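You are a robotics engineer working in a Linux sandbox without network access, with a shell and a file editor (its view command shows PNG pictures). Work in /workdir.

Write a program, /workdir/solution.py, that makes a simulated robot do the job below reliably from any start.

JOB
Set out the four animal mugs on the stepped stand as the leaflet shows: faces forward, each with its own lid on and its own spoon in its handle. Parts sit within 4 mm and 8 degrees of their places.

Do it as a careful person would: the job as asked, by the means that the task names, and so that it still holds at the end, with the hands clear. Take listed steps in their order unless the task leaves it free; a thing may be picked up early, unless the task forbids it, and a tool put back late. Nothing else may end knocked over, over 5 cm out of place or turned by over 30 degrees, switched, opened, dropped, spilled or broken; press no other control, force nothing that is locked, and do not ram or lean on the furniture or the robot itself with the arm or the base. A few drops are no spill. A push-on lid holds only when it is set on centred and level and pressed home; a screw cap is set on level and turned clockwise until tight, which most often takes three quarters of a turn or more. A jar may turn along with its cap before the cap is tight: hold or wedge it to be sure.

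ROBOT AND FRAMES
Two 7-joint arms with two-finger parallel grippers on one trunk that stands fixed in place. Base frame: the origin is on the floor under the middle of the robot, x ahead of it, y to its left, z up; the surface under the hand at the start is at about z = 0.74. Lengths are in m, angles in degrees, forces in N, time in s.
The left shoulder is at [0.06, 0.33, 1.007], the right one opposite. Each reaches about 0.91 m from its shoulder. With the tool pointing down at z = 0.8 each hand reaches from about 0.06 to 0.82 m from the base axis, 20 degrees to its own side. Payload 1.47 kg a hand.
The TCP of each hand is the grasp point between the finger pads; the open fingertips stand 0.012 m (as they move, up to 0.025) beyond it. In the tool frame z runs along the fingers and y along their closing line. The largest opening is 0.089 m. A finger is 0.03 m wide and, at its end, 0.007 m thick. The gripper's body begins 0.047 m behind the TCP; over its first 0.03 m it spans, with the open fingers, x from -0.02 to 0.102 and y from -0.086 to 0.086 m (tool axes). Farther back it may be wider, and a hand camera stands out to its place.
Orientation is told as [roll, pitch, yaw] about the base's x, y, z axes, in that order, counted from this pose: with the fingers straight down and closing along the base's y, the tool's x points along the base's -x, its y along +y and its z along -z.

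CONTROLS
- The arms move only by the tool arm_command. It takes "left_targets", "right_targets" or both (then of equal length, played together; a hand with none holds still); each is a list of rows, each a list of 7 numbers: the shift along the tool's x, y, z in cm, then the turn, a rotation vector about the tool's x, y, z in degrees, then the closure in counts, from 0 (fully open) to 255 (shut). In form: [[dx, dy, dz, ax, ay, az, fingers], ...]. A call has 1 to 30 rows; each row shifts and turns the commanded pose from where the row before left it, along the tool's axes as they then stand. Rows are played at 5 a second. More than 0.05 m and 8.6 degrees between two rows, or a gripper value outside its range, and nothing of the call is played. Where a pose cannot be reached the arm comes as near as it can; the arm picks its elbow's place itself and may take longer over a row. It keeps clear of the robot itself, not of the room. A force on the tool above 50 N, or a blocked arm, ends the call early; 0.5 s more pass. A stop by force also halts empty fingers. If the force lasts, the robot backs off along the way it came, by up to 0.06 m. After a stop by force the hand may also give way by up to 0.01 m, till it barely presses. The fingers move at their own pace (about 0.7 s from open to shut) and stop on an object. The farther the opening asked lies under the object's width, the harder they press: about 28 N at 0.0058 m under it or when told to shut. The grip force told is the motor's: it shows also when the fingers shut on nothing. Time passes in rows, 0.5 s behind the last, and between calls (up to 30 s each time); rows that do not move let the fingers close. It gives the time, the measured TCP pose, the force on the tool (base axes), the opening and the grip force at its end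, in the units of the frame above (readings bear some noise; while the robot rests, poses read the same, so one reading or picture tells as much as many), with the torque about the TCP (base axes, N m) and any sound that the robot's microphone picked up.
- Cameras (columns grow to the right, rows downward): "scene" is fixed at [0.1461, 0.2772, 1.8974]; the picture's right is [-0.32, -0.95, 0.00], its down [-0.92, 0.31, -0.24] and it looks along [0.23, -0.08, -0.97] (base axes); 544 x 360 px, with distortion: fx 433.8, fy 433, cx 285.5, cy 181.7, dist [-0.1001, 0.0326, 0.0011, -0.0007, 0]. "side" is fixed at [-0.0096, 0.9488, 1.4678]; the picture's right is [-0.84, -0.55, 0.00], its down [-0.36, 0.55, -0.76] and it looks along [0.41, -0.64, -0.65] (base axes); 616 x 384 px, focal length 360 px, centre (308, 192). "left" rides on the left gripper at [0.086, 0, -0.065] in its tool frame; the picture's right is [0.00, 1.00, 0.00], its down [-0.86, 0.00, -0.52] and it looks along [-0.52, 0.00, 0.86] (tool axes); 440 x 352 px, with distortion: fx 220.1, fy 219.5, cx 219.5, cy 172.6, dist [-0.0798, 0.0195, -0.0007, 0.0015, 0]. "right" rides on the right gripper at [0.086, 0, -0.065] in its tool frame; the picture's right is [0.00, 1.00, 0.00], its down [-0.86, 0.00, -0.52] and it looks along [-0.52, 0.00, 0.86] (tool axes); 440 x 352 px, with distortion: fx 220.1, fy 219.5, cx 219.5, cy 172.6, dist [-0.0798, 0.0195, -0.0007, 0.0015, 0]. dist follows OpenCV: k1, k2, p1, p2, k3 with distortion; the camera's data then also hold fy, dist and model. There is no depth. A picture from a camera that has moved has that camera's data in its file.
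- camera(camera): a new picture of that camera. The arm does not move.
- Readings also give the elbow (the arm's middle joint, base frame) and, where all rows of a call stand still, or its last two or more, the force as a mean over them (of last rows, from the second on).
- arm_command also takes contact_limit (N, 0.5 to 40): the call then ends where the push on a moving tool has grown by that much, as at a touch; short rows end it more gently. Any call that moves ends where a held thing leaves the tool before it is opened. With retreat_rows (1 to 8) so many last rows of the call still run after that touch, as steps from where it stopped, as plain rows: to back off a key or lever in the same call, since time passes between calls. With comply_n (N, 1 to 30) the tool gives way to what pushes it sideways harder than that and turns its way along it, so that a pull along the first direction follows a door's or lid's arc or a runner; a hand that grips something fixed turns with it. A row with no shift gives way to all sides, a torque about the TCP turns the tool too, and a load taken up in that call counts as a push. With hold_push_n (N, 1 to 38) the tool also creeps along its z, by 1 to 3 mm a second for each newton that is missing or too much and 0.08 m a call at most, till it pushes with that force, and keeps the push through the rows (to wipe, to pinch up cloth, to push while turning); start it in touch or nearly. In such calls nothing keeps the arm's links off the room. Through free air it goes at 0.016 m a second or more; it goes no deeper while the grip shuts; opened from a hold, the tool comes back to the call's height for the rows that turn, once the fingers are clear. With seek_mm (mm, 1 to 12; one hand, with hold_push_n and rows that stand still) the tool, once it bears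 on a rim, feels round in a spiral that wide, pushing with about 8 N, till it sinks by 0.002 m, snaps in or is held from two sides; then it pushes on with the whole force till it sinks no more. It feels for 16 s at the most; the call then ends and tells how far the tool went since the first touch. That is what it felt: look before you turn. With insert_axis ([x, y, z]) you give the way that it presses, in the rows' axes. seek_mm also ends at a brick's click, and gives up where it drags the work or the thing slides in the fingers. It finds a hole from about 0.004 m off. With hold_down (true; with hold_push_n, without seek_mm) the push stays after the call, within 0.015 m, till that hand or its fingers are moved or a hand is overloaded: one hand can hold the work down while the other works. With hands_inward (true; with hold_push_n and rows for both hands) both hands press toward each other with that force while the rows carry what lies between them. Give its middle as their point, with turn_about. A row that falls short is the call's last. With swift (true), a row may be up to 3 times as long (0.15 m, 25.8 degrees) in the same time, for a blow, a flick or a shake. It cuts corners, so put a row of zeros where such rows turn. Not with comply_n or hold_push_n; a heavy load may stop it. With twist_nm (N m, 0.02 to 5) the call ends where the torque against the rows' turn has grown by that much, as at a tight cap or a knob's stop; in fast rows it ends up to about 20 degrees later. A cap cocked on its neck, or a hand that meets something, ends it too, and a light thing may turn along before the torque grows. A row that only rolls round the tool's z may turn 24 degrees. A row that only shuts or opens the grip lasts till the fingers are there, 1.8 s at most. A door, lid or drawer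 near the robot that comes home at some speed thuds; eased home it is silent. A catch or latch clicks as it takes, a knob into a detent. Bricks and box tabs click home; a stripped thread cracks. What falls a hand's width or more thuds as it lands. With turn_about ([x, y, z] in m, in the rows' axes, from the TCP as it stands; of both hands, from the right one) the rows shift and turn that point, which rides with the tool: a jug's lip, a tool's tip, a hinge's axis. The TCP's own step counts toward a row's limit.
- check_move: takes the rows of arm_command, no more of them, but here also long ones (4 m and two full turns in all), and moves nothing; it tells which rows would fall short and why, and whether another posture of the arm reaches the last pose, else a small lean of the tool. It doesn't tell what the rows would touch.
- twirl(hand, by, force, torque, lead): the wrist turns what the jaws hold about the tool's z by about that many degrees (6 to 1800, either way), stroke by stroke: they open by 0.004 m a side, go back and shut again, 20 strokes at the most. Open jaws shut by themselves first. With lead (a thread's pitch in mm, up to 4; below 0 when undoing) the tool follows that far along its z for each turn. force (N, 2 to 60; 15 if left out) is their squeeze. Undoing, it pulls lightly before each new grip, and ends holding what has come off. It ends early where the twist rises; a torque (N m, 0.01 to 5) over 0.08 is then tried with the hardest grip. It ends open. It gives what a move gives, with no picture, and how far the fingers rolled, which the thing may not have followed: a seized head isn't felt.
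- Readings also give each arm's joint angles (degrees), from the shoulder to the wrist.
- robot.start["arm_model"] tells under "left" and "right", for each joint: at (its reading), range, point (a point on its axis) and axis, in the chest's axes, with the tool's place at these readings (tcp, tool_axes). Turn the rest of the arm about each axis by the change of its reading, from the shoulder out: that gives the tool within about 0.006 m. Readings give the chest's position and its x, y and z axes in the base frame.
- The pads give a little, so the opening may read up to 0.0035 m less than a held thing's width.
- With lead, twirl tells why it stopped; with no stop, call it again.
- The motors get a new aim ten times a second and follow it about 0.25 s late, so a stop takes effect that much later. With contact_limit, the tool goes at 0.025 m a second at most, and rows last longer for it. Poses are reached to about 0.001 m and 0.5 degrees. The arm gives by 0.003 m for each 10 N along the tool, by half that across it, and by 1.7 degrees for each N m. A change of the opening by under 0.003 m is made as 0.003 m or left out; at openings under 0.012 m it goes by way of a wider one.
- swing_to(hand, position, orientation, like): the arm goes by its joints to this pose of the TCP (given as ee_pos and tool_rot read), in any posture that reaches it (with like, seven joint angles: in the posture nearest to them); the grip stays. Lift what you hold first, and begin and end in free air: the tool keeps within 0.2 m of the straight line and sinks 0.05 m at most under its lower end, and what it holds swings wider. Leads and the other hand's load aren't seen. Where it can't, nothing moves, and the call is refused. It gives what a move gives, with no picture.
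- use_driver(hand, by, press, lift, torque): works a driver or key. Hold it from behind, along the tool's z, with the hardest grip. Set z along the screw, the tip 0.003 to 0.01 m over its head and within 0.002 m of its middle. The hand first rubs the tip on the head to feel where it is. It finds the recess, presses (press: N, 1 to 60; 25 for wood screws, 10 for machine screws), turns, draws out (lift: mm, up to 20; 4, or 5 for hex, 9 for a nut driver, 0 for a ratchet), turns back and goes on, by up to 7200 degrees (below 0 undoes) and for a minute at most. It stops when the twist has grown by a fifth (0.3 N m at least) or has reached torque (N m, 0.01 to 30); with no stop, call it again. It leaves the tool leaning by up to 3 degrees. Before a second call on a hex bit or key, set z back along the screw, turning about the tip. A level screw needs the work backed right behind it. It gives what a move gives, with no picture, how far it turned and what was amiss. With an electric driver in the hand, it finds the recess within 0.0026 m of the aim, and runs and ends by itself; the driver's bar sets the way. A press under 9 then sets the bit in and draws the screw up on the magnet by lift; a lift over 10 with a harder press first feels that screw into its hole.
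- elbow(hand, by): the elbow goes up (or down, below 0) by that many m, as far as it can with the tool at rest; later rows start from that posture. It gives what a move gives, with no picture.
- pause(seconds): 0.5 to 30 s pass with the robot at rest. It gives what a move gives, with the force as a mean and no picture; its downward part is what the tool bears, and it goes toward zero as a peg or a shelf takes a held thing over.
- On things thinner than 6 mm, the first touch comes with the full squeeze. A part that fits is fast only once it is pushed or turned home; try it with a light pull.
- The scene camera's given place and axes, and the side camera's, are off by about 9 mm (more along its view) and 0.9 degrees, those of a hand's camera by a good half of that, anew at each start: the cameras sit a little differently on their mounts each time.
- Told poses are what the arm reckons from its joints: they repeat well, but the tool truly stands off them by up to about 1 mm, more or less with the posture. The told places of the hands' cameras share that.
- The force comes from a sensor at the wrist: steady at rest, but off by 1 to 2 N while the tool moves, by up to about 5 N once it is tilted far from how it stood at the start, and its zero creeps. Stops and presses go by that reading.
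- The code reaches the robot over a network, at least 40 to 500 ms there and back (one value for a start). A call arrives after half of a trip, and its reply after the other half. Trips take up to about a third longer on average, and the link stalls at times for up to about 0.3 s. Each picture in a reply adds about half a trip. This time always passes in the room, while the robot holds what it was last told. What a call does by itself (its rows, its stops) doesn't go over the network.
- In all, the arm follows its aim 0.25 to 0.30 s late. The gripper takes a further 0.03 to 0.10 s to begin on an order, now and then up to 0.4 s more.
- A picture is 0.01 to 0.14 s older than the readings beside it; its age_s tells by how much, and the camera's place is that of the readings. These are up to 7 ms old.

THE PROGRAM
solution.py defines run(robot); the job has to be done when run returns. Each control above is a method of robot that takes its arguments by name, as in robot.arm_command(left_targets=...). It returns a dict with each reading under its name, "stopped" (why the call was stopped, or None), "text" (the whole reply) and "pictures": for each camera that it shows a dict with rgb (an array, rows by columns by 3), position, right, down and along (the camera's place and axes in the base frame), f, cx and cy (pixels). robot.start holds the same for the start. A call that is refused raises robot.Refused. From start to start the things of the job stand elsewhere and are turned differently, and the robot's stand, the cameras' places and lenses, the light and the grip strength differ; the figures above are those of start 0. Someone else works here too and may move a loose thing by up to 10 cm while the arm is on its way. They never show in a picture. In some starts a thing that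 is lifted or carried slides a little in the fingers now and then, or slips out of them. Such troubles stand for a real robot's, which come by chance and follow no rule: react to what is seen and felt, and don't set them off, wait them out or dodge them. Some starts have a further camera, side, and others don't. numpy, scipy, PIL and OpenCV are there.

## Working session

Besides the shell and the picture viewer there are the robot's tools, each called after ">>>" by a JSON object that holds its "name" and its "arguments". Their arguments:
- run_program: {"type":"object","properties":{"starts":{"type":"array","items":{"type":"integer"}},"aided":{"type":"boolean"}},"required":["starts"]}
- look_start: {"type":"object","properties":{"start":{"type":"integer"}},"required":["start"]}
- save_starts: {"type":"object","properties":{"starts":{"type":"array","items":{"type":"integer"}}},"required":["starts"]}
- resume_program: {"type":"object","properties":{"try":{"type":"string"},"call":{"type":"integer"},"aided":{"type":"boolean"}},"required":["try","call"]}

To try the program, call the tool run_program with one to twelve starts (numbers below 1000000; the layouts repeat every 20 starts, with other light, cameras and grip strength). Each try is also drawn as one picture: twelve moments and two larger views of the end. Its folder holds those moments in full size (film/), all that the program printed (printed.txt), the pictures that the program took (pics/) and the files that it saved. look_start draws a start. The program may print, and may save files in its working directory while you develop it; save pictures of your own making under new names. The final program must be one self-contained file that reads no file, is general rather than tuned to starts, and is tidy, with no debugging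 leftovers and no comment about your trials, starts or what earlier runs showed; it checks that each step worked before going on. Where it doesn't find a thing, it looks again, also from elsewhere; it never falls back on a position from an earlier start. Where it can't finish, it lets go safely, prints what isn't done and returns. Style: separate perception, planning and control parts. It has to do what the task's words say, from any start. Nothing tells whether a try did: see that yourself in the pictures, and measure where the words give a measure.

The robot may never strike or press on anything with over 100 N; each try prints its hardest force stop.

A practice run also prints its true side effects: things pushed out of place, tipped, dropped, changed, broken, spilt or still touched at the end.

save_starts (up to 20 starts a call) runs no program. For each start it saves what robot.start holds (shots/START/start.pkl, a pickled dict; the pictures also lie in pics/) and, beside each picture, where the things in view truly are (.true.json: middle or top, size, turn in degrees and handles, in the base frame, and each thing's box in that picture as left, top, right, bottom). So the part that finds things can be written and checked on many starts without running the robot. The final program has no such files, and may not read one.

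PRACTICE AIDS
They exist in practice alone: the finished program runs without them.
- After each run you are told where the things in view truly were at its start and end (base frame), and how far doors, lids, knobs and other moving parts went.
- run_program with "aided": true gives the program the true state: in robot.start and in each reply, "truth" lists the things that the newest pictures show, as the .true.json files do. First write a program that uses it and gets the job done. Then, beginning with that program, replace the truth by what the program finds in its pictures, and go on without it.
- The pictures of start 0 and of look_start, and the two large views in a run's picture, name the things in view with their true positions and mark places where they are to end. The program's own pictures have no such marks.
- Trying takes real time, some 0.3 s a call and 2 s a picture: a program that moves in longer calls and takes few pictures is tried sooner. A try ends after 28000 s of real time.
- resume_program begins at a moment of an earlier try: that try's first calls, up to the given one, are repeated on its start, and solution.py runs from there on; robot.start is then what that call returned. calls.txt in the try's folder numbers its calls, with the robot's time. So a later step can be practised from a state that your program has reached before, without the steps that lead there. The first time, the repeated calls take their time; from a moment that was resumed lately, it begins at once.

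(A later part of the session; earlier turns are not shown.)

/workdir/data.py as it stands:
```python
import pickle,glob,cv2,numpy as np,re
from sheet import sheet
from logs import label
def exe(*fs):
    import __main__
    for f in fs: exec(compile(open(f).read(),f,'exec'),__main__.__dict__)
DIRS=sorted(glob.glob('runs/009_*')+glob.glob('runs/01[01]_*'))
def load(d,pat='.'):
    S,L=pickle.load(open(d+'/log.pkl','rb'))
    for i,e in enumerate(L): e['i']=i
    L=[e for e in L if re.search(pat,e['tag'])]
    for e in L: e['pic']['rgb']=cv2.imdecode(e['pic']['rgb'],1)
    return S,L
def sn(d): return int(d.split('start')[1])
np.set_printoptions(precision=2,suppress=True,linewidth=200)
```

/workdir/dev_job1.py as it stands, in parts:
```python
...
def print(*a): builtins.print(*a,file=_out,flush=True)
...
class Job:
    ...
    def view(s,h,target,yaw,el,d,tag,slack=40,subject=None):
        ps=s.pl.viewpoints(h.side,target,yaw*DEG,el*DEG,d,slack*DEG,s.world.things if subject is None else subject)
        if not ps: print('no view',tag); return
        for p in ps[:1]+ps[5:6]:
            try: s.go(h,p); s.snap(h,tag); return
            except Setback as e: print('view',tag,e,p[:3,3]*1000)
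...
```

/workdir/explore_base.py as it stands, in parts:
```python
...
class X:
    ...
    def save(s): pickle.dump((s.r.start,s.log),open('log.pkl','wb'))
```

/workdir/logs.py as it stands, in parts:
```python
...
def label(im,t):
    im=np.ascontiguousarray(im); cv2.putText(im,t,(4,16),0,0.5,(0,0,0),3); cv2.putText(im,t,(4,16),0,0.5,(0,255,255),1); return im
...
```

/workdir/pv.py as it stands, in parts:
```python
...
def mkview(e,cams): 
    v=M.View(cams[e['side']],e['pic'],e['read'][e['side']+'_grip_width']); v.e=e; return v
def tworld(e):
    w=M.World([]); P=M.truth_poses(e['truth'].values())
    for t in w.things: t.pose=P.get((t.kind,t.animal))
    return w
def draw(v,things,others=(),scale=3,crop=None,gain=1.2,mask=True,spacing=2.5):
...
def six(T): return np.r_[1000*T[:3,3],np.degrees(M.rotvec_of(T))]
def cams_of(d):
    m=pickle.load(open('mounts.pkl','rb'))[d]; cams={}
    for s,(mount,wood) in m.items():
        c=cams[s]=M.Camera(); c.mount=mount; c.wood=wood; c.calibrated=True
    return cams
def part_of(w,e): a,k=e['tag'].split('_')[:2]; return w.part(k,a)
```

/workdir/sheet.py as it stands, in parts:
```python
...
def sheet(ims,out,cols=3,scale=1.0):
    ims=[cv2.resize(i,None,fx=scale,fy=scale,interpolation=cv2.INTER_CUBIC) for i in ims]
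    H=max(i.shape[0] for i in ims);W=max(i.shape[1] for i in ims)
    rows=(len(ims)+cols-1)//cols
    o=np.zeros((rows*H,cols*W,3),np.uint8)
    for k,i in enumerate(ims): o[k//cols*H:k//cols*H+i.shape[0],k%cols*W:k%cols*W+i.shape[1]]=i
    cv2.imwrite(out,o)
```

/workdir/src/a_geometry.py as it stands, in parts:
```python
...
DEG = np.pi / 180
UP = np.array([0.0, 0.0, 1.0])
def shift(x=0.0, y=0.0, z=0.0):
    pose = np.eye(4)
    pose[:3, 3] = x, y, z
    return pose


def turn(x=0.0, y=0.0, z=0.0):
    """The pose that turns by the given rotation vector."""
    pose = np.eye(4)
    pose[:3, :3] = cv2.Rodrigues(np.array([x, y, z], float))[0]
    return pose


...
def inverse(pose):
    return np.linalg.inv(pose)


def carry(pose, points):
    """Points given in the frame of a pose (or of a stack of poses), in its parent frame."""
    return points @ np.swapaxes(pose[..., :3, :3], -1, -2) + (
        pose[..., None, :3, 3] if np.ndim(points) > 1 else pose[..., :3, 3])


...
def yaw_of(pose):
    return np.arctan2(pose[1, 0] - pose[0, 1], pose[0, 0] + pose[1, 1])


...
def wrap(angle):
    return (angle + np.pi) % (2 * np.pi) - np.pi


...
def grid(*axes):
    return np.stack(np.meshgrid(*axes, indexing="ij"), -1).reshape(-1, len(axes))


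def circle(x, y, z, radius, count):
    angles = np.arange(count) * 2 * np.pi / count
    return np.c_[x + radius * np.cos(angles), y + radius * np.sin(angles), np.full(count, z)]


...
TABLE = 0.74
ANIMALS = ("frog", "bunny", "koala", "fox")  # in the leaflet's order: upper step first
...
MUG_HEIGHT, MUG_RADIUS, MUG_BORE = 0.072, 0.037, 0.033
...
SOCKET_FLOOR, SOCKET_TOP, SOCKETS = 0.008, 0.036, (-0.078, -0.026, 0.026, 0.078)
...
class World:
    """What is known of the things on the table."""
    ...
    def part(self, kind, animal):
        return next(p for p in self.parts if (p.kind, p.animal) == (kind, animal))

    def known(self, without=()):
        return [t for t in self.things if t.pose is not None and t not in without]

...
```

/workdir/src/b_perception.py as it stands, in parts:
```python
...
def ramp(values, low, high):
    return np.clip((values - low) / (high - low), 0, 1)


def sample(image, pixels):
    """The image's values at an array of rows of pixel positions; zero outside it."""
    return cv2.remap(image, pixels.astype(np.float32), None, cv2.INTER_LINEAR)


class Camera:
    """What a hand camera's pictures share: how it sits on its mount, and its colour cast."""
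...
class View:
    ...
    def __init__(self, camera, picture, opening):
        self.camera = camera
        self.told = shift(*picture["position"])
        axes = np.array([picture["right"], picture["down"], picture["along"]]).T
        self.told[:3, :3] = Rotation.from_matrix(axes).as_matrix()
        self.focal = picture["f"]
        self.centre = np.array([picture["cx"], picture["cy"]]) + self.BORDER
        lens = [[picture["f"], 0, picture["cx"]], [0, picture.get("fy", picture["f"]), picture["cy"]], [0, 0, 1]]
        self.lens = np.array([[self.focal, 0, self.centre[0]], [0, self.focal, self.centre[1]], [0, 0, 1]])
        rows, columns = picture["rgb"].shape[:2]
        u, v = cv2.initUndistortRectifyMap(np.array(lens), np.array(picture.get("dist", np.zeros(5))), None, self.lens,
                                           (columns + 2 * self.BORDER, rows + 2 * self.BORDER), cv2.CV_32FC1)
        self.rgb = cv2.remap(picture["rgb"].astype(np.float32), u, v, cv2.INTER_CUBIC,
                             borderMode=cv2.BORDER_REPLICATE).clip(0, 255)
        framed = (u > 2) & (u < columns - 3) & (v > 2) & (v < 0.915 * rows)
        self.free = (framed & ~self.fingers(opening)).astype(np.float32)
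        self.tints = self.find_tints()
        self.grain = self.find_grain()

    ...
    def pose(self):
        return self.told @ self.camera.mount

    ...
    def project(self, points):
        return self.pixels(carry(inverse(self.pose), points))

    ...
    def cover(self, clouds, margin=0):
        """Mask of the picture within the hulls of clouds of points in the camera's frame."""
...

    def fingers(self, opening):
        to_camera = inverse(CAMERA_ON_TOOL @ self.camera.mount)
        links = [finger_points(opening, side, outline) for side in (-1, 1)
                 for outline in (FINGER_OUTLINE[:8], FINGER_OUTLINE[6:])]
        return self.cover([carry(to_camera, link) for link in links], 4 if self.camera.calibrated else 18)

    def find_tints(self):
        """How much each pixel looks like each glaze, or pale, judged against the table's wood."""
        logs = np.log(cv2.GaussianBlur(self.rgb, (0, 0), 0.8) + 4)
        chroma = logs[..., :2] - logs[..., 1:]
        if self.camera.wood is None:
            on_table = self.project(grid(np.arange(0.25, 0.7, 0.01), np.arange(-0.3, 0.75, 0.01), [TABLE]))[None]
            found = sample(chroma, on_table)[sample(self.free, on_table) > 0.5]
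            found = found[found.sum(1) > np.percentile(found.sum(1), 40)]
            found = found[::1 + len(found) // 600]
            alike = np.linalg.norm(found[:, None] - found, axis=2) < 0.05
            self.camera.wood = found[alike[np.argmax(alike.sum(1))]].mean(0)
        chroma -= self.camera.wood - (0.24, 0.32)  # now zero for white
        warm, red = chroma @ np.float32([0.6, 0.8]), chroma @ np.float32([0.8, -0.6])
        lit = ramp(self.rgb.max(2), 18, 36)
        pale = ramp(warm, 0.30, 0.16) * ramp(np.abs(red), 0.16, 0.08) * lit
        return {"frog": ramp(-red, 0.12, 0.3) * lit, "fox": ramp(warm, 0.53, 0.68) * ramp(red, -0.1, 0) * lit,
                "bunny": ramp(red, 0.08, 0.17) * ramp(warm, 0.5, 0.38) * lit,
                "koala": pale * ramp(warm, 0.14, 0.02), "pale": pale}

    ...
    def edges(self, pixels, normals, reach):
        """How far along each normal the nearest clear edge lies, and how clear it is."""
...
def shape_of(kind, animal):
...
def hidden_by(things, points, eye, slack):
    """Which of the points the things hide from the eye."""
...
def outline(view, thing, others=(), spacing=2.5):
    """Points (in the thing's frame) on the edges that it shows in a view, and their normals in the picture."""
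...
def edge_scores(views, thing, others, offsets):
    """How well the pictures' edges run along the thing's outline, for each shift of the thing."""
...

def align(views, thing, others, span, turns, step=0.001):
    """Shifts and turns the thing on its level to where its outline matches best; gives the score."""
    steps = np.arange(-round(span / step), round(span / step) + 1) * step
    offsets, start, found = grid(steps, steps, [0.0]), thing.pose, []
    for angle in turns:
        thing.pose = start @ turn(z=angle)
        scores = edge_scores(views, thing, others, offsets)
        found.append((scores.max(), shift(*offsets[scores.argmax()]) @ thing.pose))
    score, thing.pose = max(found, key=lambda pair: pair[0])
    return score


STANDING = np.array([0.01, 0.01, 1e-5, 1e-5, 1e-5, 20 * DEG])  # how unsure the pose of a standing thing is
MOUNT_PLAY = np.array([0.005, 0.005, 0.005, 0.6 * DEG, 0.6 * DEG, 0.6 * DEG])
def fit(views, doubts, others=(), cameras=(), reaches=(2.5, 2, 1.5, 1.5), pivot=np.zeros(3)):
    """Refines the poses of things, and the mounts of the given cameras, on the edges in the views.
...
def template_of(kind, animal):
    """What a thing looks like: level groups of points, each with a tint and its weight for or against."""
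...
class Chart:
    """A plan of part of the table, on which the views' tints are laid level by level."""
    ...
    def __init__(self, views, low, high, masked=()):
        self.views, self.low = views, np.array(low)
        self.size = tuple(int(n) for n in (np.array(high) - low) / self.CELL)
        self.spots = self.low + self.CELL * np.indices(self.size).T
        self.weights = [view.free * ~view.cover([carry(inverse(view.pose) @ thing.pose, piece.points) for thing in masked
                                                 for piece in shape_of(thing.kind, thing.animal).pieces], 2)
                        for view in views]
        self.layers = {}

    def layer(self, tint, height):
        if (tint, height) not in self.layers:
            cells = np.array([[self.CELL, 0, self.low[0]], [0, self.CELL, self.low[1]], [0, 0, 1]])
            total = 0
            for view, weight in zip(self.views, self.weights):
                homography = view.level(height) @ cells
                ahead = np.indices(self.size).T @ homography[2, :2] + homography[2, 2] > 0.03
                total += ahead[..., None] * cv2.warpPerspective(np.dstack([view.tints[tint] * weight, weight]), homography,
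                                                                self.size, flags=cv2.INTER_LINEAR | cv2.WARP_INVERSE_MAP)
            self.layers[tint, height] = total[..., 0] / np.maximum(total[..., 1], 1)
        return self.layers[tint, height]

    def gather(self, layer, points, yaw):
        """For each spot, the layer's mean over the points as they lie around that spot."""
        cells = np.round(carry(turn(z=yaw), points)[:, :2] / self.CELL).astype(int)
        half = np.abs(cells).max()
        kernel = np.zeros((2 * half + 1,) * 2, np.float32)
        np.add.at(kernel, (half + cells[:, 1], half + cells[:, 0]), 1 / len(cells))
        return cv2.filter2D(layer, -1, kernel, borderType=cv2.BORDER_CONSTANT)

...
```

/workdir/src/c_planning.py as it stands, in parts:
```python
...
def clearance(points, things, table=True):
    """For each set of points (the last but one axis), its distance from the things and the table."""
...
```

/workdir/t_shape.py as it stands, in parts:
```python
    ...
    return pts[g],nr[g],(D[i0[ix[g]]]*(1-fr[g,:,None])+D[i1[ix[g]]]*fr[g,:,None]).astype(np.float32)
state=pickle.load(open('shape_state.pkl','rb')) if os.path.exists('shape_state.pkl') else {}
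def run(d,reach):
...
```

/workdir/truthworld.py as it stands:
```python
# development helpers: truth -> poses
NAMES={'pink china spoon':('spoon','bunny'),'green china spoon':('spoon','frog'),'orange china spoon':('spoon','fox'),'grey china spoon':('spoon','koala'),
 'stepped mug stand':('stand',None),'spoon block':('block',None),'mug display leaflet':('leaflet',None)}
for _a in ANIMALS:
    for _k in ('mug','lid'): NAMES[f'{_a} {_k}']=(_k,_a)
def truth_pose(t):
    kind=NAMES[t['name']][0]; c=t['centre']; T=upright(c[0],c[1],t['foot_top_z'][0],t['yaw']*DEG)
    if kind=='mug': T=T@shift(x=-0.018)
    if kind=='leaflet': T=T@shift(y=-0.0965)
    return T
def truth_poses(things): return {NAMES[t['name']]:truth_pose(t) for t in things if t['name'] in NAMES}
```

View /workdir/v/a.png

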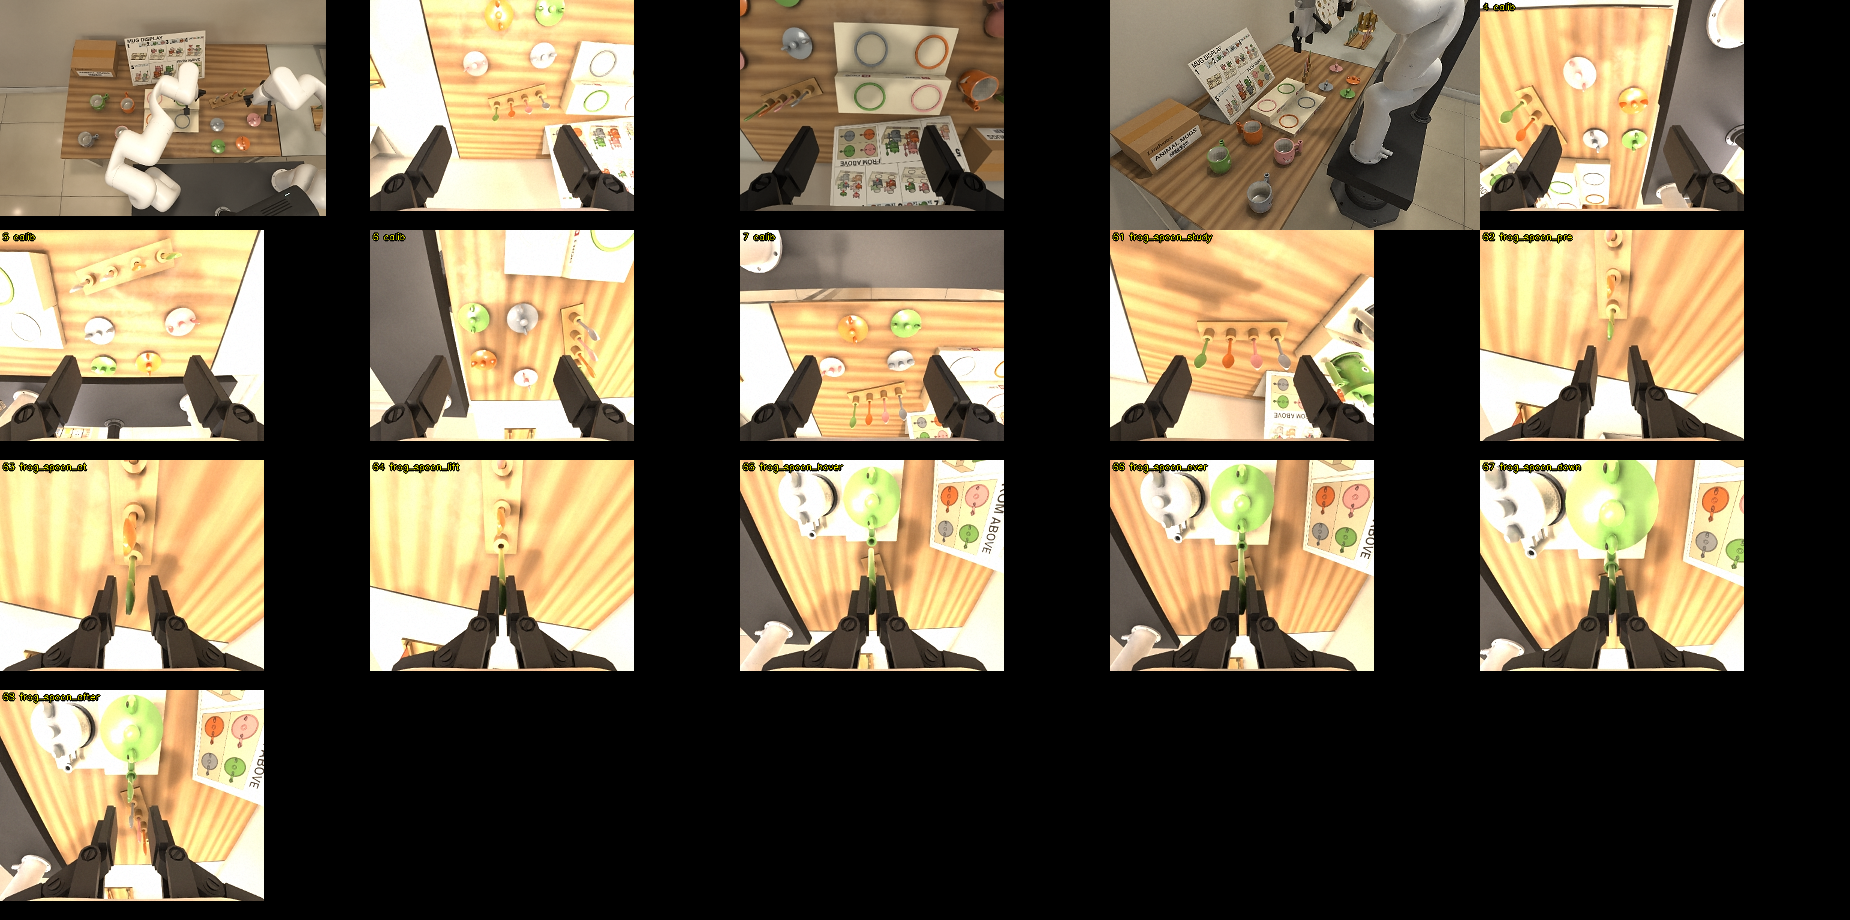

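```bash
cd /workdir && python - <<'E'
from pv import *
st=pickle.load(open('shape_state.pkl','rb')); old=pickle.load(open('mounts.pkl','rb'))
pickle.dump({d:{s:(st[d][s],old[d][s][1]) for s in('left','right')} for d in DIRS},open('mounts_ref.pkl','wb'))
R=[];B=[];E={'mug':[],'lid':[]}
for d in DIRS:
    s=st[d]; b=[v for k,v in s.items() if k[0]=='spoon block'][0]
    for k,v in s.items():
        if isinstance(k,tuple) and 'china' in k[0] and v[2,3]<0.755:
            r=inverse(b)@v; i=np.argmin(np.abs(r[0,3]-np.array(SOCKETS))); r=shift(x=-SOCKETS[i])@r; R.append(np.r_[six(r),1000*carry(r,0.095*UP),i,ANIMALS.index(NAMES[k[0]][1])])
        if isinstance(k,tuple) and k[0][-3:] in E and v[2,3]<0.745: E[k[0][-3:]].append(six(inverse(s[('T',)+k])@v))
R=np.array(R); print(R.mean(0),R.std(0),len(R)); print(np.percentile(R,[0,5,50,95,100],axis=0))
for k in E: print(k,np.mean(E[k],0),np.std(E[k],0))
E
```

```text
[ -0.19   0.12   8.02   1.67  -0.03  -0.44  -0.24  -2.65 102.97   1.3    1.94] [1.14 1.16 0.03 1.03 0.3  3.77 1.14 1.21 0.03 1.01 1.01] 154
[[ -5.13  -3.17   7.93  -0.26  -0.85 -12.35  -5.14  -5.6  102.88   0.     0.  ]
 [ -2.16  -2.15   7.96   0.09  -0.69  -5.26  -2.13  -4.15 102.91   0.     0.  ]
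 [ -0.08   0.39   8.03   1.69  -0.04  -0.61  -0.16  -2.87 102.97   1.     2.  ]
 [  1.11   1.61   8.08   3.24   0.42   6.63   0.98  -0.4  103.02   3.     3.  ]
 [  3.62   2.01   8.09   3.6    1.22  11.33   3.89   0.27 103.06   3.     3.  ]]
mug [ 0.5  -0.08  0.   -0.    0.   -0.01] [0.51 0.54 0.01 0.   0.   0.34]
lid [ 0.02 -0.07 -0.   -0.   -0.   -0.07] [0.54 0.57 0.   0.   0.   0.44]
```

```bash
cd /workdir && cp mounts_ref.pkl mounts.pkl && sed -i 's/shift(x=-0.018)/shift(x=-0.0175)/' truthworld.py && cat > t_dots.py <<'E'
from pv import *
acc={}
for d in DIRS:
    S,L=load(d,'lid_study'); cams=cams_of(d)
    for e in L:
        v=mkview(e,cams); w=tworld(e); p=part_of(w,e); fit([v],{p:STANDING},w.known())
        eye=carry(inverse(p.pose),v.pose[:3,3]); el=np.degrees(np.arctan2(eye[2],np.hypot(*eye[:2])))
        if abs(eye[0])>0.4*abs(eye[1]) or el>62: continue
        sg=np.sign(eye[1]); x,z=np.meshgrid(np.arange(-0.045,0.045,0.0002),np.arange(0.048,0.005,-0.0002))
        G=carry(p.pose,np.stack([-sg*x,0*x+sg*0.0045,z],-1).reshape(-1,3))
        if hidden_by([t for t in w.known() if t is not p],G[::97],v.pose[:3,3],0).any(): continue
        im=sample(v.rgb,v.project(G).reshape(*x.shape,2)); acc.setdefault((p.animal,sg),[]).append(im/im[60:130,40:110].mean()*110)
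ims=[]
for a in ANIMALS:
    for sg in(-1,1):
        im=np.median(acc[a,sg],0); im=np.ascontiguousarray(((im-110)*(2.5 if a=='koala' else 1)+110).clip(0,255).astype(np.uint8)[:,:,::-1])
        for xx in(-.03,.03):
            for zz in(.015,.02,.025,.03): cv2.circle(im,(int((xx+.045)/.0002),int((.048-zz)/.0002)),1,(255,255,0),-1)
        ims.append(label(im,f"{a} {'front' if sg<0 else 'back'} {len(acc[a,sg])}"))
sheet(ims,'v/a.png',2,1.5)
E
python t_dots.py
```

```text
(no output)
```

View /workdir/v/a.png

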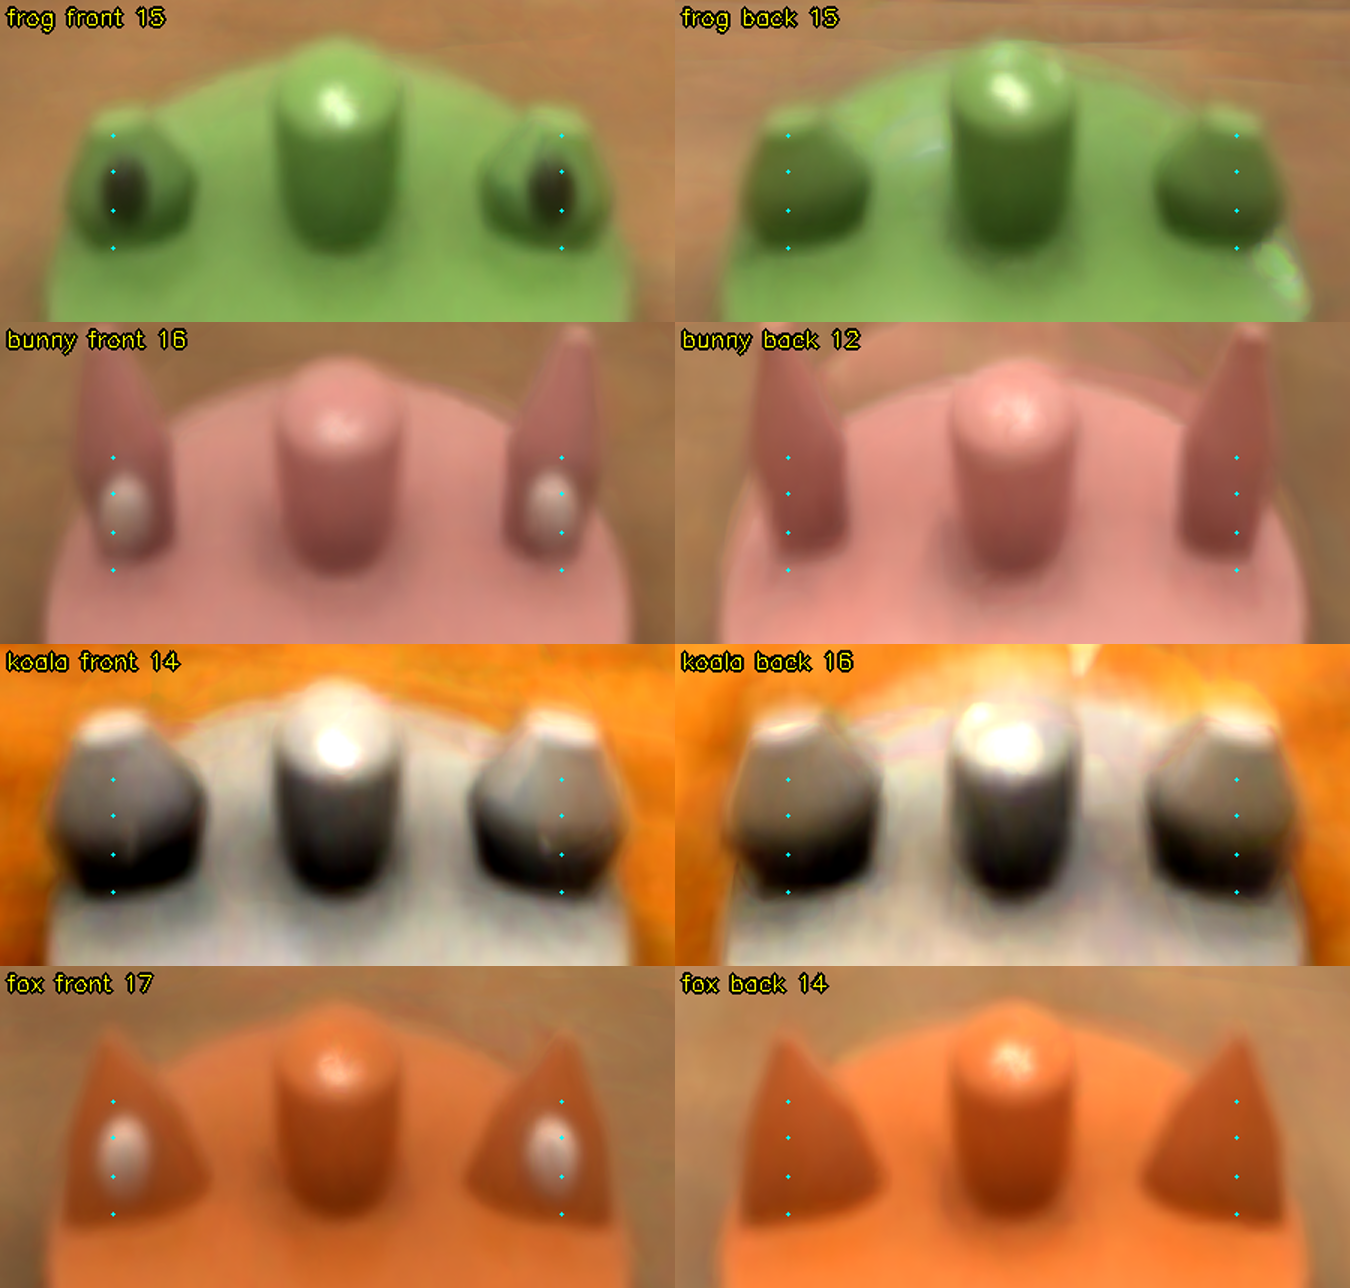

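```bash
cd /workdir && cat >> src/b_perception.py <<'E'


# --- Which side of a lid is its front ----------------------------------------

# The marks on the front of the ears: how far they stand out, their half width and half height,
# and how they differ from the glaze in the logarithms of red, green and blue.
MARKS = {"frog": (0.0052, 0.003, 0.004, (0, -1.6, 0)), "bunny": (0.004, 0.003, 0.004, (0, 1.4, 1.4)),
         "fox": (0.0045, 0.003, 0.004, (0, 0, 1.0)), "koala": (0.0061, 0.001, 0.003, (2.0, 2.0, 2.0))}


def mark_strengths(view, lid, others):
    """How clearly each ear in sight bears a mark on the side that is turned to the camera; 1 is clear."""
    depth, width, height, contrast = MARKS[lid.animal]
    side = np.sign(carry(inverse(lid.pose), view.pose[:3, 3])[1])
    middle, flanks = grid((-0.3, 0.3), [0], (-0.4, 0, 0.4)), grid((-1.6, 1.6), [0], (-0.4, 0, 0.4))
    patches = grid(np.linspace(-0.0008, 0.0008, 5), [0], (-0.001, 0, 0.001))[:, None] + np.vstack(
        [middle, flanks]) * (width, 0, height)
    strengths = []
    for x in (-0.0284, 0.0284):
        points = carry(lid.pose, (patches + (x, side * depth, 0.022)).reshape(-1, 3))
        pixels = view.project(points).reshape(len(patches), -1, 2)
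        if sample(view.free, pixels).min() > 0.99 and not hidden_by(
                [t for t in others if t is not lid], points, view.pose[:3, 3], -0.001).any():
            shade = np.log(sample(view.rgb, pixels) + 4) @ contrast
            strengths.append((shade[:, :6].mean(1) - shade[:, 6:].mean(1)).max())
    return strengths
E
cat > t_dots2.py <<'E'
from pv import *
R=[]
for d in DIRS:
    S,L=load(d,'lid_study|calib'); cams=cams_of(d)
    for e in L:
        v=mkview(e,cams); w=tworld(e)
        for p in ([part_of(w,e)] if 'study' in e['tag'] else w.parts[4:8]):
            if p.pose is None: continue
            fit([v],{p:STANDING},w.known())
            eye=carry(inverse(p.pose),v.pose[:3,3]); el=np.degrees(np.arctan2(eye[2],np.hypot(*eye[:2]))); az=np.degrees(np.arctan2(abs(eye[0]),abs(eye[1])))
            s=mark_strengths(v,p,w.known())
            if s: R.append((ANIMALS.index(p.animal),eye[1]<0,np.linalg.norm(eye),el,az,np.mean(s),len(s),sn(d)))
R=np.array(R); np.save('dots.npy',R)
for a in range(4):
    for nm,sel in(('near',(R[:,2]<0.215)&(R[:,3]<63)&(R[:,4]<40)),('steep',(R[:,2]<0.25)&(R[:,3]>=63)&(R[:,4]<45)),('far',(R[:,2]>=0.215)&(R[:,2]<0.34)&(R[:,3]<65)&(R[:,4]<45))):
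        for f in(1,0): print(ANIMALS[a],nm,'front' if f else 'back ',np.sort(R[sel&(R[:,0]==a)&(R[:,1]==f),5]))
E
python t_dots2.py
```

```text
frog near front []
frog near back  []
frog steep front []
frog steep back  []
frog far front [0.97 1.08 1.13 1.18 1.22 1.25 1.28 1.31 1.35 1.37 1.37 1.38 1.39 1.42 1.53 1.56]
frog far back  [-0.07 -0.07 -0.03 -0.03 -0.02 -0.02 -0.02 -0.01 -0.01 -0.01 -0.    0.01  0.03  0.04  0.04  0.07]
bunny near front []
bunny near back  []
bunny steep front []
bunny steep back  []
bunny far front [1.   1.03 1.06 1.15 1.24 1.27 1.33 1.35 1.38 1.39 1.58 1.61 1.64 1.64 1.66 1.71 1.92]
bunny far back  [-0.82 -0.61 -0.55 -0.51 -0.48 -0.43 -0.36 -0.29 -0.28 -0.22  0.02  0.11]
koala near front []
koala near back  []
koala steep front []
koala steep back  []
koala far front [0.23 0.26 0.28 0.29 0.31 0.35 0.37 0.39 0.41 0.42 0.48 0.55 0.6  0.78 0.82 0.91]
koala far back  [0.01 0.03 0.03 0.07 0.1  0.1  0.11 0.11 0.12 0.13 0.18 0.18 0.19 0.19 0.22 0.26]
fox near front []
fox near back  []
fox steep front []
fox steep back  []
fox far front [1.06 1.09 1.12 1.12 1.13 1.15 1.15 1.18 1.19 1.2  1.21 1.21 1.21 1.23 1.25 1.26 1.33]
fox far back  [-0.08 -0.05 -0.05 -0.05 -0.04 -0.02 -0.   -0.    0.02  0.02  0.02  0.02  0.04  0.06  0.06  0.07]
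```

```bash
cd /workdir && python - <<'E'
p='/workdir/src/b_perception.py'; s=open(p).read()
s=s.replace('''        self.tints = self.find_tints()
''','''        self.legible = self.free * ramp(self.rgb.max(2), 254, 244).clip(0.03, 1)  # clipped colours mislead
        self.tints = self.find_tints()
''')
s=s.replace("found = sample(chroma, on_table)[sample(self.free, on_table) > 0.5]","found = sample(chroma, on_table)[sample(self.legible, on_table) > 0.9]")
s=s.replace('''"koala": pale * ramp(warm, 0.14, 0.02), "pale": pale}''','''"koala": pale * ramp(warm, 0.14, 0.02), "pale": pale,
                "wood": ramp(np.abs(warm - 0.4), 0.22, 0.14) * ramp(np.abs(red), 0.14, 0.08) * lit}''')
s=s.replace('''"""How much each pixel looks like each glaze, or pale, judged against the table's wood."""''','''"""How much each pixel looks like each glaze, pale or wooden, judged against the table's colour."""''')
a=s.index("        self.weights = [view.free"); b=s.index("        self.layers = {}")
s=s[:a]+'''        self.weights = [view.legible * ~view.silhouette(masked, 2) for view in views]
'''+s[b:]
s=s.replace('''    def fingers(self, opening):''','''    def silhouette(self, things, margin=0):
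        return self.cover([carry(inverse(self.pose) @ thing.pose, piece.points)
                           for thing in things for piece in shape_of(thing.kind, thing.animal).pieces], margin)

    def fingers(self, opening):''')
s=s.replace("total[..., 0] / np.maximum(total[..., 1], 1)","total[..., 0] / np.maximum(total[..., 1], 0.5)")
a=s.index("def align("); b=s.index("STANDING = ")
s=s[:a]+'''def align(views, thing, others, span, turns):
    """Shifts and turns the thing on its level to where its outline matches best."""
    step = max(0.001, min(np.linalg.norm((view.pose - thing.pose)[:3, 3]) / view.focal for view in views))
    steps = np.arange(-round(span / step), round(span / step) + 1) * step
    offsets, start, found = grid(steps, steps, [0.0]), thing.pose, []
    for angle in turns:
        thing.pose = start @ turn(z=angle * DEG)
        scores = edge_scores(views, thing, others, offsets)
        found.append((scores.max(), shift(*offsets[scores.argmax()]) @ thing.pose))
    thing.pose = max(found, key=lambda pair: pair[0])[1]


'''+s[b:]
s+='''

# --- Keeping the world up to date --------------------------------------------

def glaze_share(views, part, others):
    """The share of the part's visible surface that has its own tint."""
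    own = seen = 0
    for view in views:
        eye = view.pose[:3, 3]
        ahead = [t for t in others if t is not part and (t.kind, part.kind) != ("stand", "mug")
                 and np.linalg.norm(t.pose[:3, 3] - eye) < np.linalg.norm(part.pose[:3, 3] - eye) + 0.02]
        hollow = [carry(inverse(view.pose) @ part.pose, circle(0, 0, MUG_HEIGHT, MUG_BORE, 24))] * (part.kind == "mug")
        weights = view.legible * (view.silhouette([part]) & ~view.silhouette(ahead) & ~view.cover(hollow))
        own, seen = own + (weights * view.tints[part.animal]).sum(), seen + weights.sum()
    return (own + 10) / (seen + 20)


def best_views(views, thing, count):
    """The views that show most of the thing."""
    sizes = [len(outline(view, thing)[0]) for view in views]
    return [views[i] for i in np.argsort(sizes)[::-1][:count] if sizes[i] > 10]


class Perception:
    """Finds and measures the things of a world in views."""
    TABLE_SPAN = (0.1, -0.6), (1.1, 1.0)
    FACING_ROBOT = np.arange(-134, -45, 2) * DEG

    def __init__(self, world):
        self.world = world
        self.cameras = {"left": Camera(), "right": Camera()}
        self.table = None  # its outline

    def match(self, views, thing):
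        """How well the pictures' edges bear the thing out: 0 by chance, 1 at best."""
        return edge_scores(views, thing, self.world.known(), np.zeros((1, 3)))[0]

    def refine(self, views, thing, span=0.006, turns=range(-12, 13, 3)):
        """Fits a standing thing near its believed pose; gives its match."""
        views, others = best_views(views, thing, 5), self.world.known()
        if not views:
            return 0.0
        if thing.kind == "lid":
            align(views, thing, others, span, [0])
            fit(views, {thing: STANDING}, others, reaches=(2,))
            span = 0
        align(views, thing, others, span, turns)
        fit(views, {thing: STANDING}, others)
        return self.match(views, thing)

    def choose(self, views, thing, peaks, span=0.01, least=0.3):
        """Gives the thing the pose, out of those that its tints suggest, that fits best; if any does."""
        found = [(least, None)]
        for score, thing.pose in peaks:
            if score > 0.6 * peaks[0][0]:
                match = self.refine(views, thing, span, range(0, 180, 4) if thing.kind == "lid" else range(-12, 13, 2))
                found.append((np.sqrt(max(match, 0) * min(score, 1)), thing.pose))
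                if DEBUG: DEBUG.append((str(thing), round(float(score), 2), round(float(match), 2), thing.pose[:2, 3].round(3)))
        thing.pose = max(found, key=lambda pair: pair[0])[1]
        return thing.pose is not None

    def on_table(self, chart, margin):
        mask = np.zeros(chart.spots.shape[:2], np.uint8)
        cv2.fillConvexPoly(mask, ((self.table - chart.low) / chart.CELL).round().astype(np.int32), 1)
        return cv2.distanceTransform(mask, cv2.DIST_L2, 3) * chart.CELL > margin

    def room(self, chart, thing, level, margin):
        """The spots where a thing could stand on a level without being inside another."""
        points = np.insert(chart.spots, 2, level + 0.012, axis=2)[:, :, None]
        return self.on_table(chart, 0.01) & (clearance(points, self.world.known([thing]), table=False) > margin)

    def find_table(self, views):
        chart = Chart(views, *self.TABLE_SPAN)
        wood = cv2.morphologyEx((chart.layer("wood", TABLE) > 0.5).astype(np.uint8), cv2.MORPH_OPEN, np.ones((3, 3)))
        joined = cv2.morphologyEx(wood, cv2.MORPH_CLOSE, np.ones((9, 9)))
        _, labels, sizes, _ = cv2.connectedComponentsWithStats(joined)
        top = chart.spots[labels == 1 + np.argmax(sizes[1:, cv2.CC_STAT_AREA])]
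        self.table = cv2.boxPoints(cv2.minAreaRect(top.astype(np.float32)))

    def find_stand(self, views):
        """Finds the stand, and by it roughly how the cameras sit."""
        stand, chart, yaws = self.world.stand, Chart(views, *self.TABLE_SPAN), np.arange(0, 360, 4) * DEG
        for _, stand.pose in chart.peaks(chart.scores(template_of("stand", None), yaws), yaws, 1,
                                         allowed=self.on_table(chart, 0.08)):
            fit(views, {stand: STANDING}, cameras=list(self.cameras.values()), reaches=(10, 8, 6, 4, 3, 2))
            if DEBUG: DEBUG.append(("stand", round(float(_), 2), round(float(self.match(views, stand)), 2)))
            if self.match(views, stand) < 0.25:
                stand.pose = None
                for camera in self.cameras.values():
                    camera.mount = np.eye(4)

    def find_backdrop(self, views, thing):
        """Finds the leaflet or the carton, which the hands have to keep clear of."""
        chart = Chart(views, *self.TABLE_SPAN, masked=self.world.known())
        scores = chart.scores(template_of(thing.kind, None), self.FACING_ROBOT)
        self.choose(views, thing, chart.peaks(scores, self.FACING_ROBOT, 2, allowed=self.on_table(chart, 0.06)))

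    def find_part(self, views, part, around=None):
        """Finds a mug or a lid that stands on the table, anywhere or around a spot."""
        part.pose = None
        span = self.TABLE_SPAN if around is None else (around[:2] - 0.22, around[:2] + 0.22)
        chart, yaws = Chart(views, *span), np.arange(0, 360 if part.kind == "mug" else 1, 10) * DEG
        scores = chart.scores(template_of(part.kind, part.animal), yaws)
        return self.choose(views, part, chart.peaks(scores, yaws, 4, allowed=self.room(chart, part, TABLE, 0.025)))

    def find_block(self, views):
        """Finds the block by its row of spoons, and which spoon stands where in it."""
        block, spoons = self.world.block, [p for p in self.world.parts if p.kind == "spoon" and p.pose is None]
        chart = Chart(views, *self.TABLE_SPAN, masked=self.world.known([block]))
        singles = [chart.scores(template_of("spoon", p.animal), [0], TABLE + SOCKET_FLOOR)[0] for p in spoons]
        sockets, any_spoon = grid(SOCKETS, [0], [0]), np.max(singles, axis=0)
        scores = np.array([chart.gather(any_spoon, sockets, yaw) for yaw in self.FACING_ROBOT]) * 4 / len(spoons)
        peaks = chart.peaks(scores, self.FACING_ROBOT, 3, allowed=self.room(chart, block, TABLE, 0.025))
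        if self.choose(views, block, peaks, span=0.006, least=0.2):
            cells = ((carry(block.pose, sockets)[None, :, :2] - chart.low) / chart.CELL)
            fits = np.array([sample(cv2.dilate(single, np.ones((3, 3))), cells)[0] for single in singles])
            if DEBUG: DEBUG.append(fits.round(2))
            for i, j in zip(*linear_sum_assignment(-fits)):
                if fits[i, j] > 0.12:
                    spoons[i].pose = block.pose @ shift(SOCKETS[j], 0, SOCKET_FLOOR) @ turn(x=1.7 * DEG)

    def find_all(self, views):
        """Looks in the views for whatever has not been found so far."""
        world = self.world
        self.find_table(views)
        if world.stand.pose is None:
            self.find_stand(views)
        for thing in (world.leaflet, world.carton):
            if thing.pose is None:
                self.find_backdrop(views, thing)
        for kind, animal in itertools.product(("lid", "mug"), ("frog", "bunny", "fox", "koala")):
            if world.part(kind, animal).pose is None:
                self.find_part(views, world.part(kind, animal))
        if any(p.pose is None for p in world.parts if p.kind == "spoon"):
            self.find_block(views)

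    def calibrate(self, views):
        """Fits the cameras' mounts together with the poses of the things that have clear edges."""
        things = [t for t in self.world.known() if t.kind in ("stand", "mug", "lid")]
        fit(views, {t: STANDING for t in things}, self.world.known(), list(self.cameras.values()),
            reaches=(5, 3, 2, 1.5, 1.5))
        for camera in self.cameras.values():
            camera.calibrated = True


DEBUG = []
'''
open(p,'w').write(s)
E
cat > t_det.py <<'E'
from pv import *
from multiprocessing import Pool
def one(d):
    S,L=load(d,'survey|calib'); w=World([]); pc=Perception(w); M.DEBUG[:]=['']
    V=[mkview(e,pc.cameras) for e in L]; tw=tworld(L[-1]); t0=time.time()
    pc.find_all([v for v in V if v.e['tag']=='survey']); t1=time.time()
    n1=[str(t) for t in w.things if t.pose is None]
    pc.calibrate(V); pc.find_all(V); ref=cams_of(d)
    out=[]
    for t,T in zip(w.things,tw.things):
        if t.pose is None: out.append(f'**{t} NONE'); continue
        if T.pose is None: continue
        e=1000*np.linalg.norm((T.pose-t.pose)[:2,3]); a=np.degrees(wrap(yaw_of(T.pose)-yaw_of(t.pose)))
        if t.kind=='lid': a=(a+90)%180-90
        if e>2.2 or abs(a)>2.5: out.append(f'{t} {e:.0f}mm {a:.0f}')
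    txt=f"{sn(d)} {t1-t0:.0f}s {time.time()-t1:.0f}s first missing {n1} mount err {[six(inverse(ref[s].mount)@pc.cameras[s].mount).round(1).tolist() for s in ref]} "+' | '.join(out)
    im=draw(V[9],[t for t in (w.carton,w.leaflet) if t.pose is not None],[],2)
    cv2.polylines(im,[(2*V[9].project(np.c_[pc.table,[TABLE]*4])).astype(np.int32)],True,(0,0,255))
    return txt,im,list(M.DEBUG)
if __name__=='__main__':
    cv2.setNumThreads(1)
    D=[d for d in DIRS if len(sys.argv)<2 or str(sn(d)) in sys.argv[1:]]
    with Pool(2) as p: R=p.map(one,D,1)
    for r in R: print(r[0])
    pickle.dump([r[2] for r in R],open('dbg.pkl','wb'))
    sheet([r[1] for r in R[:6]],'v/a.png',3,0.7)
E
export OMP_NUM_THREADS=1 OPENBLAS_NUM_THREADS=1; time python t_det.py
```

```text
0 17s 2s first missing [] mount err [[0.0, 0.5, 0.2, 0.1, 0.0, -0.0], [0.2, 0.1, 0.1, -0.0, -0.0, -0.0]] leaflet 2mm -0
10 18s 2s first missing [] mount err [[0.1, 0.0, -0.6, -0.0, -0.0, -0.0], [-0.2, -0.6, -1.0, -0.1, 0.0, 0.0]] frog spoon 4mm 0 | bunny spoon 3mm 0 | koala spoon 3mm 0 | fox spoon 3mm 0 | leaflet 3mm 0
12 17s 2s first missing [] mount err [[0.1, 0.5, 0.1, 0.1, 0.0, 0.0], [0.1, 0.3, 0.1, 0.0, -0.0, 0.0]] 
15 17s 2s first missing [] mount err [[0.5, 0.5, -0.2, 0.0, -0.1, -0.0], [-0.3, 0.4, 0.0, 0.0, 0.0, -0.0]] frog mug 2mm -2
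5 17s 2s first missing [] mount err [[0.3, 0.4, -0.1, 0.1, 0.0, 0.1], [-0.2, -0.1, 0.4, -0.0, 0.0, -0.0]] koala mug 0mm -3 | bunny lid 3mm 0
101 17s 2s first missing [] mount err [[0.3, 0.6, -0.2, 0.1, -0.0, -0.0], [-0.8, -0.1, -0.6, -0.0, 0.1, -0.0]] 
102 16s 2s first missing [] mount err [[0.3, 0.2, -0.3, -0.0, -0.0, -0.0], [0.5, -0.4, -0.1, -0.0, -0.0, -0.0]] koala spoon 2mm 0 | fox spoon 2mm 0
103 16s 2s first missing [] mount err [[0.3, 0.2, -0.4, 0.0, -0.0, 0.0], [-0.0, 0.0, -0.1, 0.0, 0.0, 0.0]] 
104 17s 2s first missing [] mount err [[0.1, 0.7, -0.1, 0.1, 0.0, 0.0], [0.2, -0.0, 0.7, -0.0, -0.0, 0.0]] 
106 17s 2s first missing [] mount err [[0.3, 0.6, 0.4, 0.0, -0.0, -0.1], [0.7, 0.6, 0.0, 0.1, -0.1, -0.1]] frog spoon 3mm -0 | bunny spoon 3mm -0 | fox spoon 3mm -0 | leaflet 2mm 0
107 16s 2s first missing [] mount err [[0.5, 0.1, -0.3, 0.0, -0.0, 0.0], [0.1, 0.2, 0.1, 0.0, -0.0, 0.0]] bunny spoon 2mm -0 | koala spoon 2mm -0
108 16s 2s first missing [] mount err [[0.3, 0.7, -0.2, 0.1, -0.0, -0.0], [-0.1, -0.1, 0.1, -0.0, 0.0, -0.0]] 
109 16s 2s first missing [] mount err [[0.0, -0.1, 0.9, -0.0, -0.0, -0.2], [0.2, 0.3, 0.0, 0.1, -0.0, -0.1]] frog mug 2mm 2
111 16s 2s first missing [] mount err [[0.2, -0.2, -0.1, -0.0, -0.0, -0.0], [0.1, -0.6, -0.0, -0.1, 0.0, -0.0]] frog spoon 3mm 0 | bunny spoon 3mm 0 | koala spoon 3mm 0 | fox spoon 3mm 0
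113 15s 2s first missing [] mount err [[0.2, 0.7, -0.4, 0.1, -0.0, -0.0], [-0.0, 0.0, -0.7, 0.0, 0.0, 0.0]] frog spoon 3mm 0 | bunny spoon 3mm 0 | koala spoon 3mm 0
116 16s 2s first missing [] mount err [[0.1, 0.3, -0.1, 0.0, 0.0, 0.0], [-0.3, -0.1, 0.3, -0.0, 0.0, -0.0]] 
118 15s 2s first missing [] mount err [[0.4, 0.5, -0.1, 0.1, -0.0, -0.0], [0.4, 0.1, -0.1, -0.0, -0.0, 0.0]] 
real	2m51.979s
user	5m23.569s
sys	0m1.594s
```

```bash
cd /workdir && python - <<'E'
import pickle,numpy as np,collections
D=pickle.load(open('dbg.pkl','rb')); best=collections.defaultdict(list); second=collections.defaultdict(list); F=[]
for r in D:
    by=collections.defaultdict(list)
    for x in r:
        if isinstance(x,tuple): by[x[0]].append(x)
        elif not isinstance(x,str): F.append(x)
    for k,v in by.items():
        v=sorted(v,key=lambda x:-min(x[1],1)*x[2]); best[k].append(v[0][1:3]); second[k]+=[x[1:3] for x in v[1:] if np.linalg.norm(x[3]-v[0][3])>0.01]
for k in best: b=np.array(best[k]); s=np.array(second[k]).reshape(-1,2); print(k,'best min',b.min(0),'med',np.median(b,0),'rivals',len(s),s[np.argsort(-s.prod(1))[:3]].tolist())
F=np.array(F); print(F.min(0),F.max(0))
E
```

```text
stand best min [0.79 0.72] med [0.98 0.8 ] rivals 0 []
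leaflet best min [0.65 0.85] med [0.84 0.88] rivals 10 [[0.7, 0.56], [0.68, 0.57], [0.67, 0.56]]
carton best min [0.89 0.39] med [0.96 0.44] rivals 17 [[1.02, 0.27], [0.64, 0.41], [0.64, 0.39]]
frog lid best min [0.92 0.41] med [0.94 0.44] rivals 1 [[0.63, 0.17]]
bunny lid best min [0.83 0.51] med [0.95 0.57] rivals 0 []
fox lid best min [0.54 0.4 ] med [0.74 0.48] rivals 3 [[0.48, 0.24], [0.45, 0.25], [0.34, 0.24]]
koala lid best min [0.97 0.42] med [0.99 0.5 ] rivals 0 []
frog mug best min [1.12 0.49] med [1.14 0.53] rivals 32 [[0.81, 0.22], [0.73, 0.08], [0.78, 0.06]]
bunny mug best min [1.15 0.58] med [1.26 0.65] rivals 22 [[0.84, 0.07], [0.87, 0.04], [0.85, 0.04]]
fox mug best min [0.75 0.56] med [0.82 0.6 ] rivals 30 [[0.49, 0.17], [0.51, 0.15], [0.49, 0.15]]
koala mug best min [0.82 0.5 ] med [0.98 0.56] rivals 51 [[0.81, 0.24], [0.77, 0.12], [0.91, 0.1]]
block best min [0.55 0.22] med [0.58 0.27] rivals 34 [[0.56, 0.23], [0.56, 0.21], [0.58, 0.19]]
[[ 0.   -0.   -0.    0.57]
 [-0.    0.6  -0.01 -0.  ]
 [ 0.14 -0.   -0.    0.  ]
 [-0.   -0.01  0.61 -0.01]] [[ 0.   -0.    0.02  0.84]
 [ 0.05  0.86  0.03 -0.  ]
 [ 0.37  0.03 -0.    0.  ]
 [ 0.01  0.07  0.83  0.01]]
```

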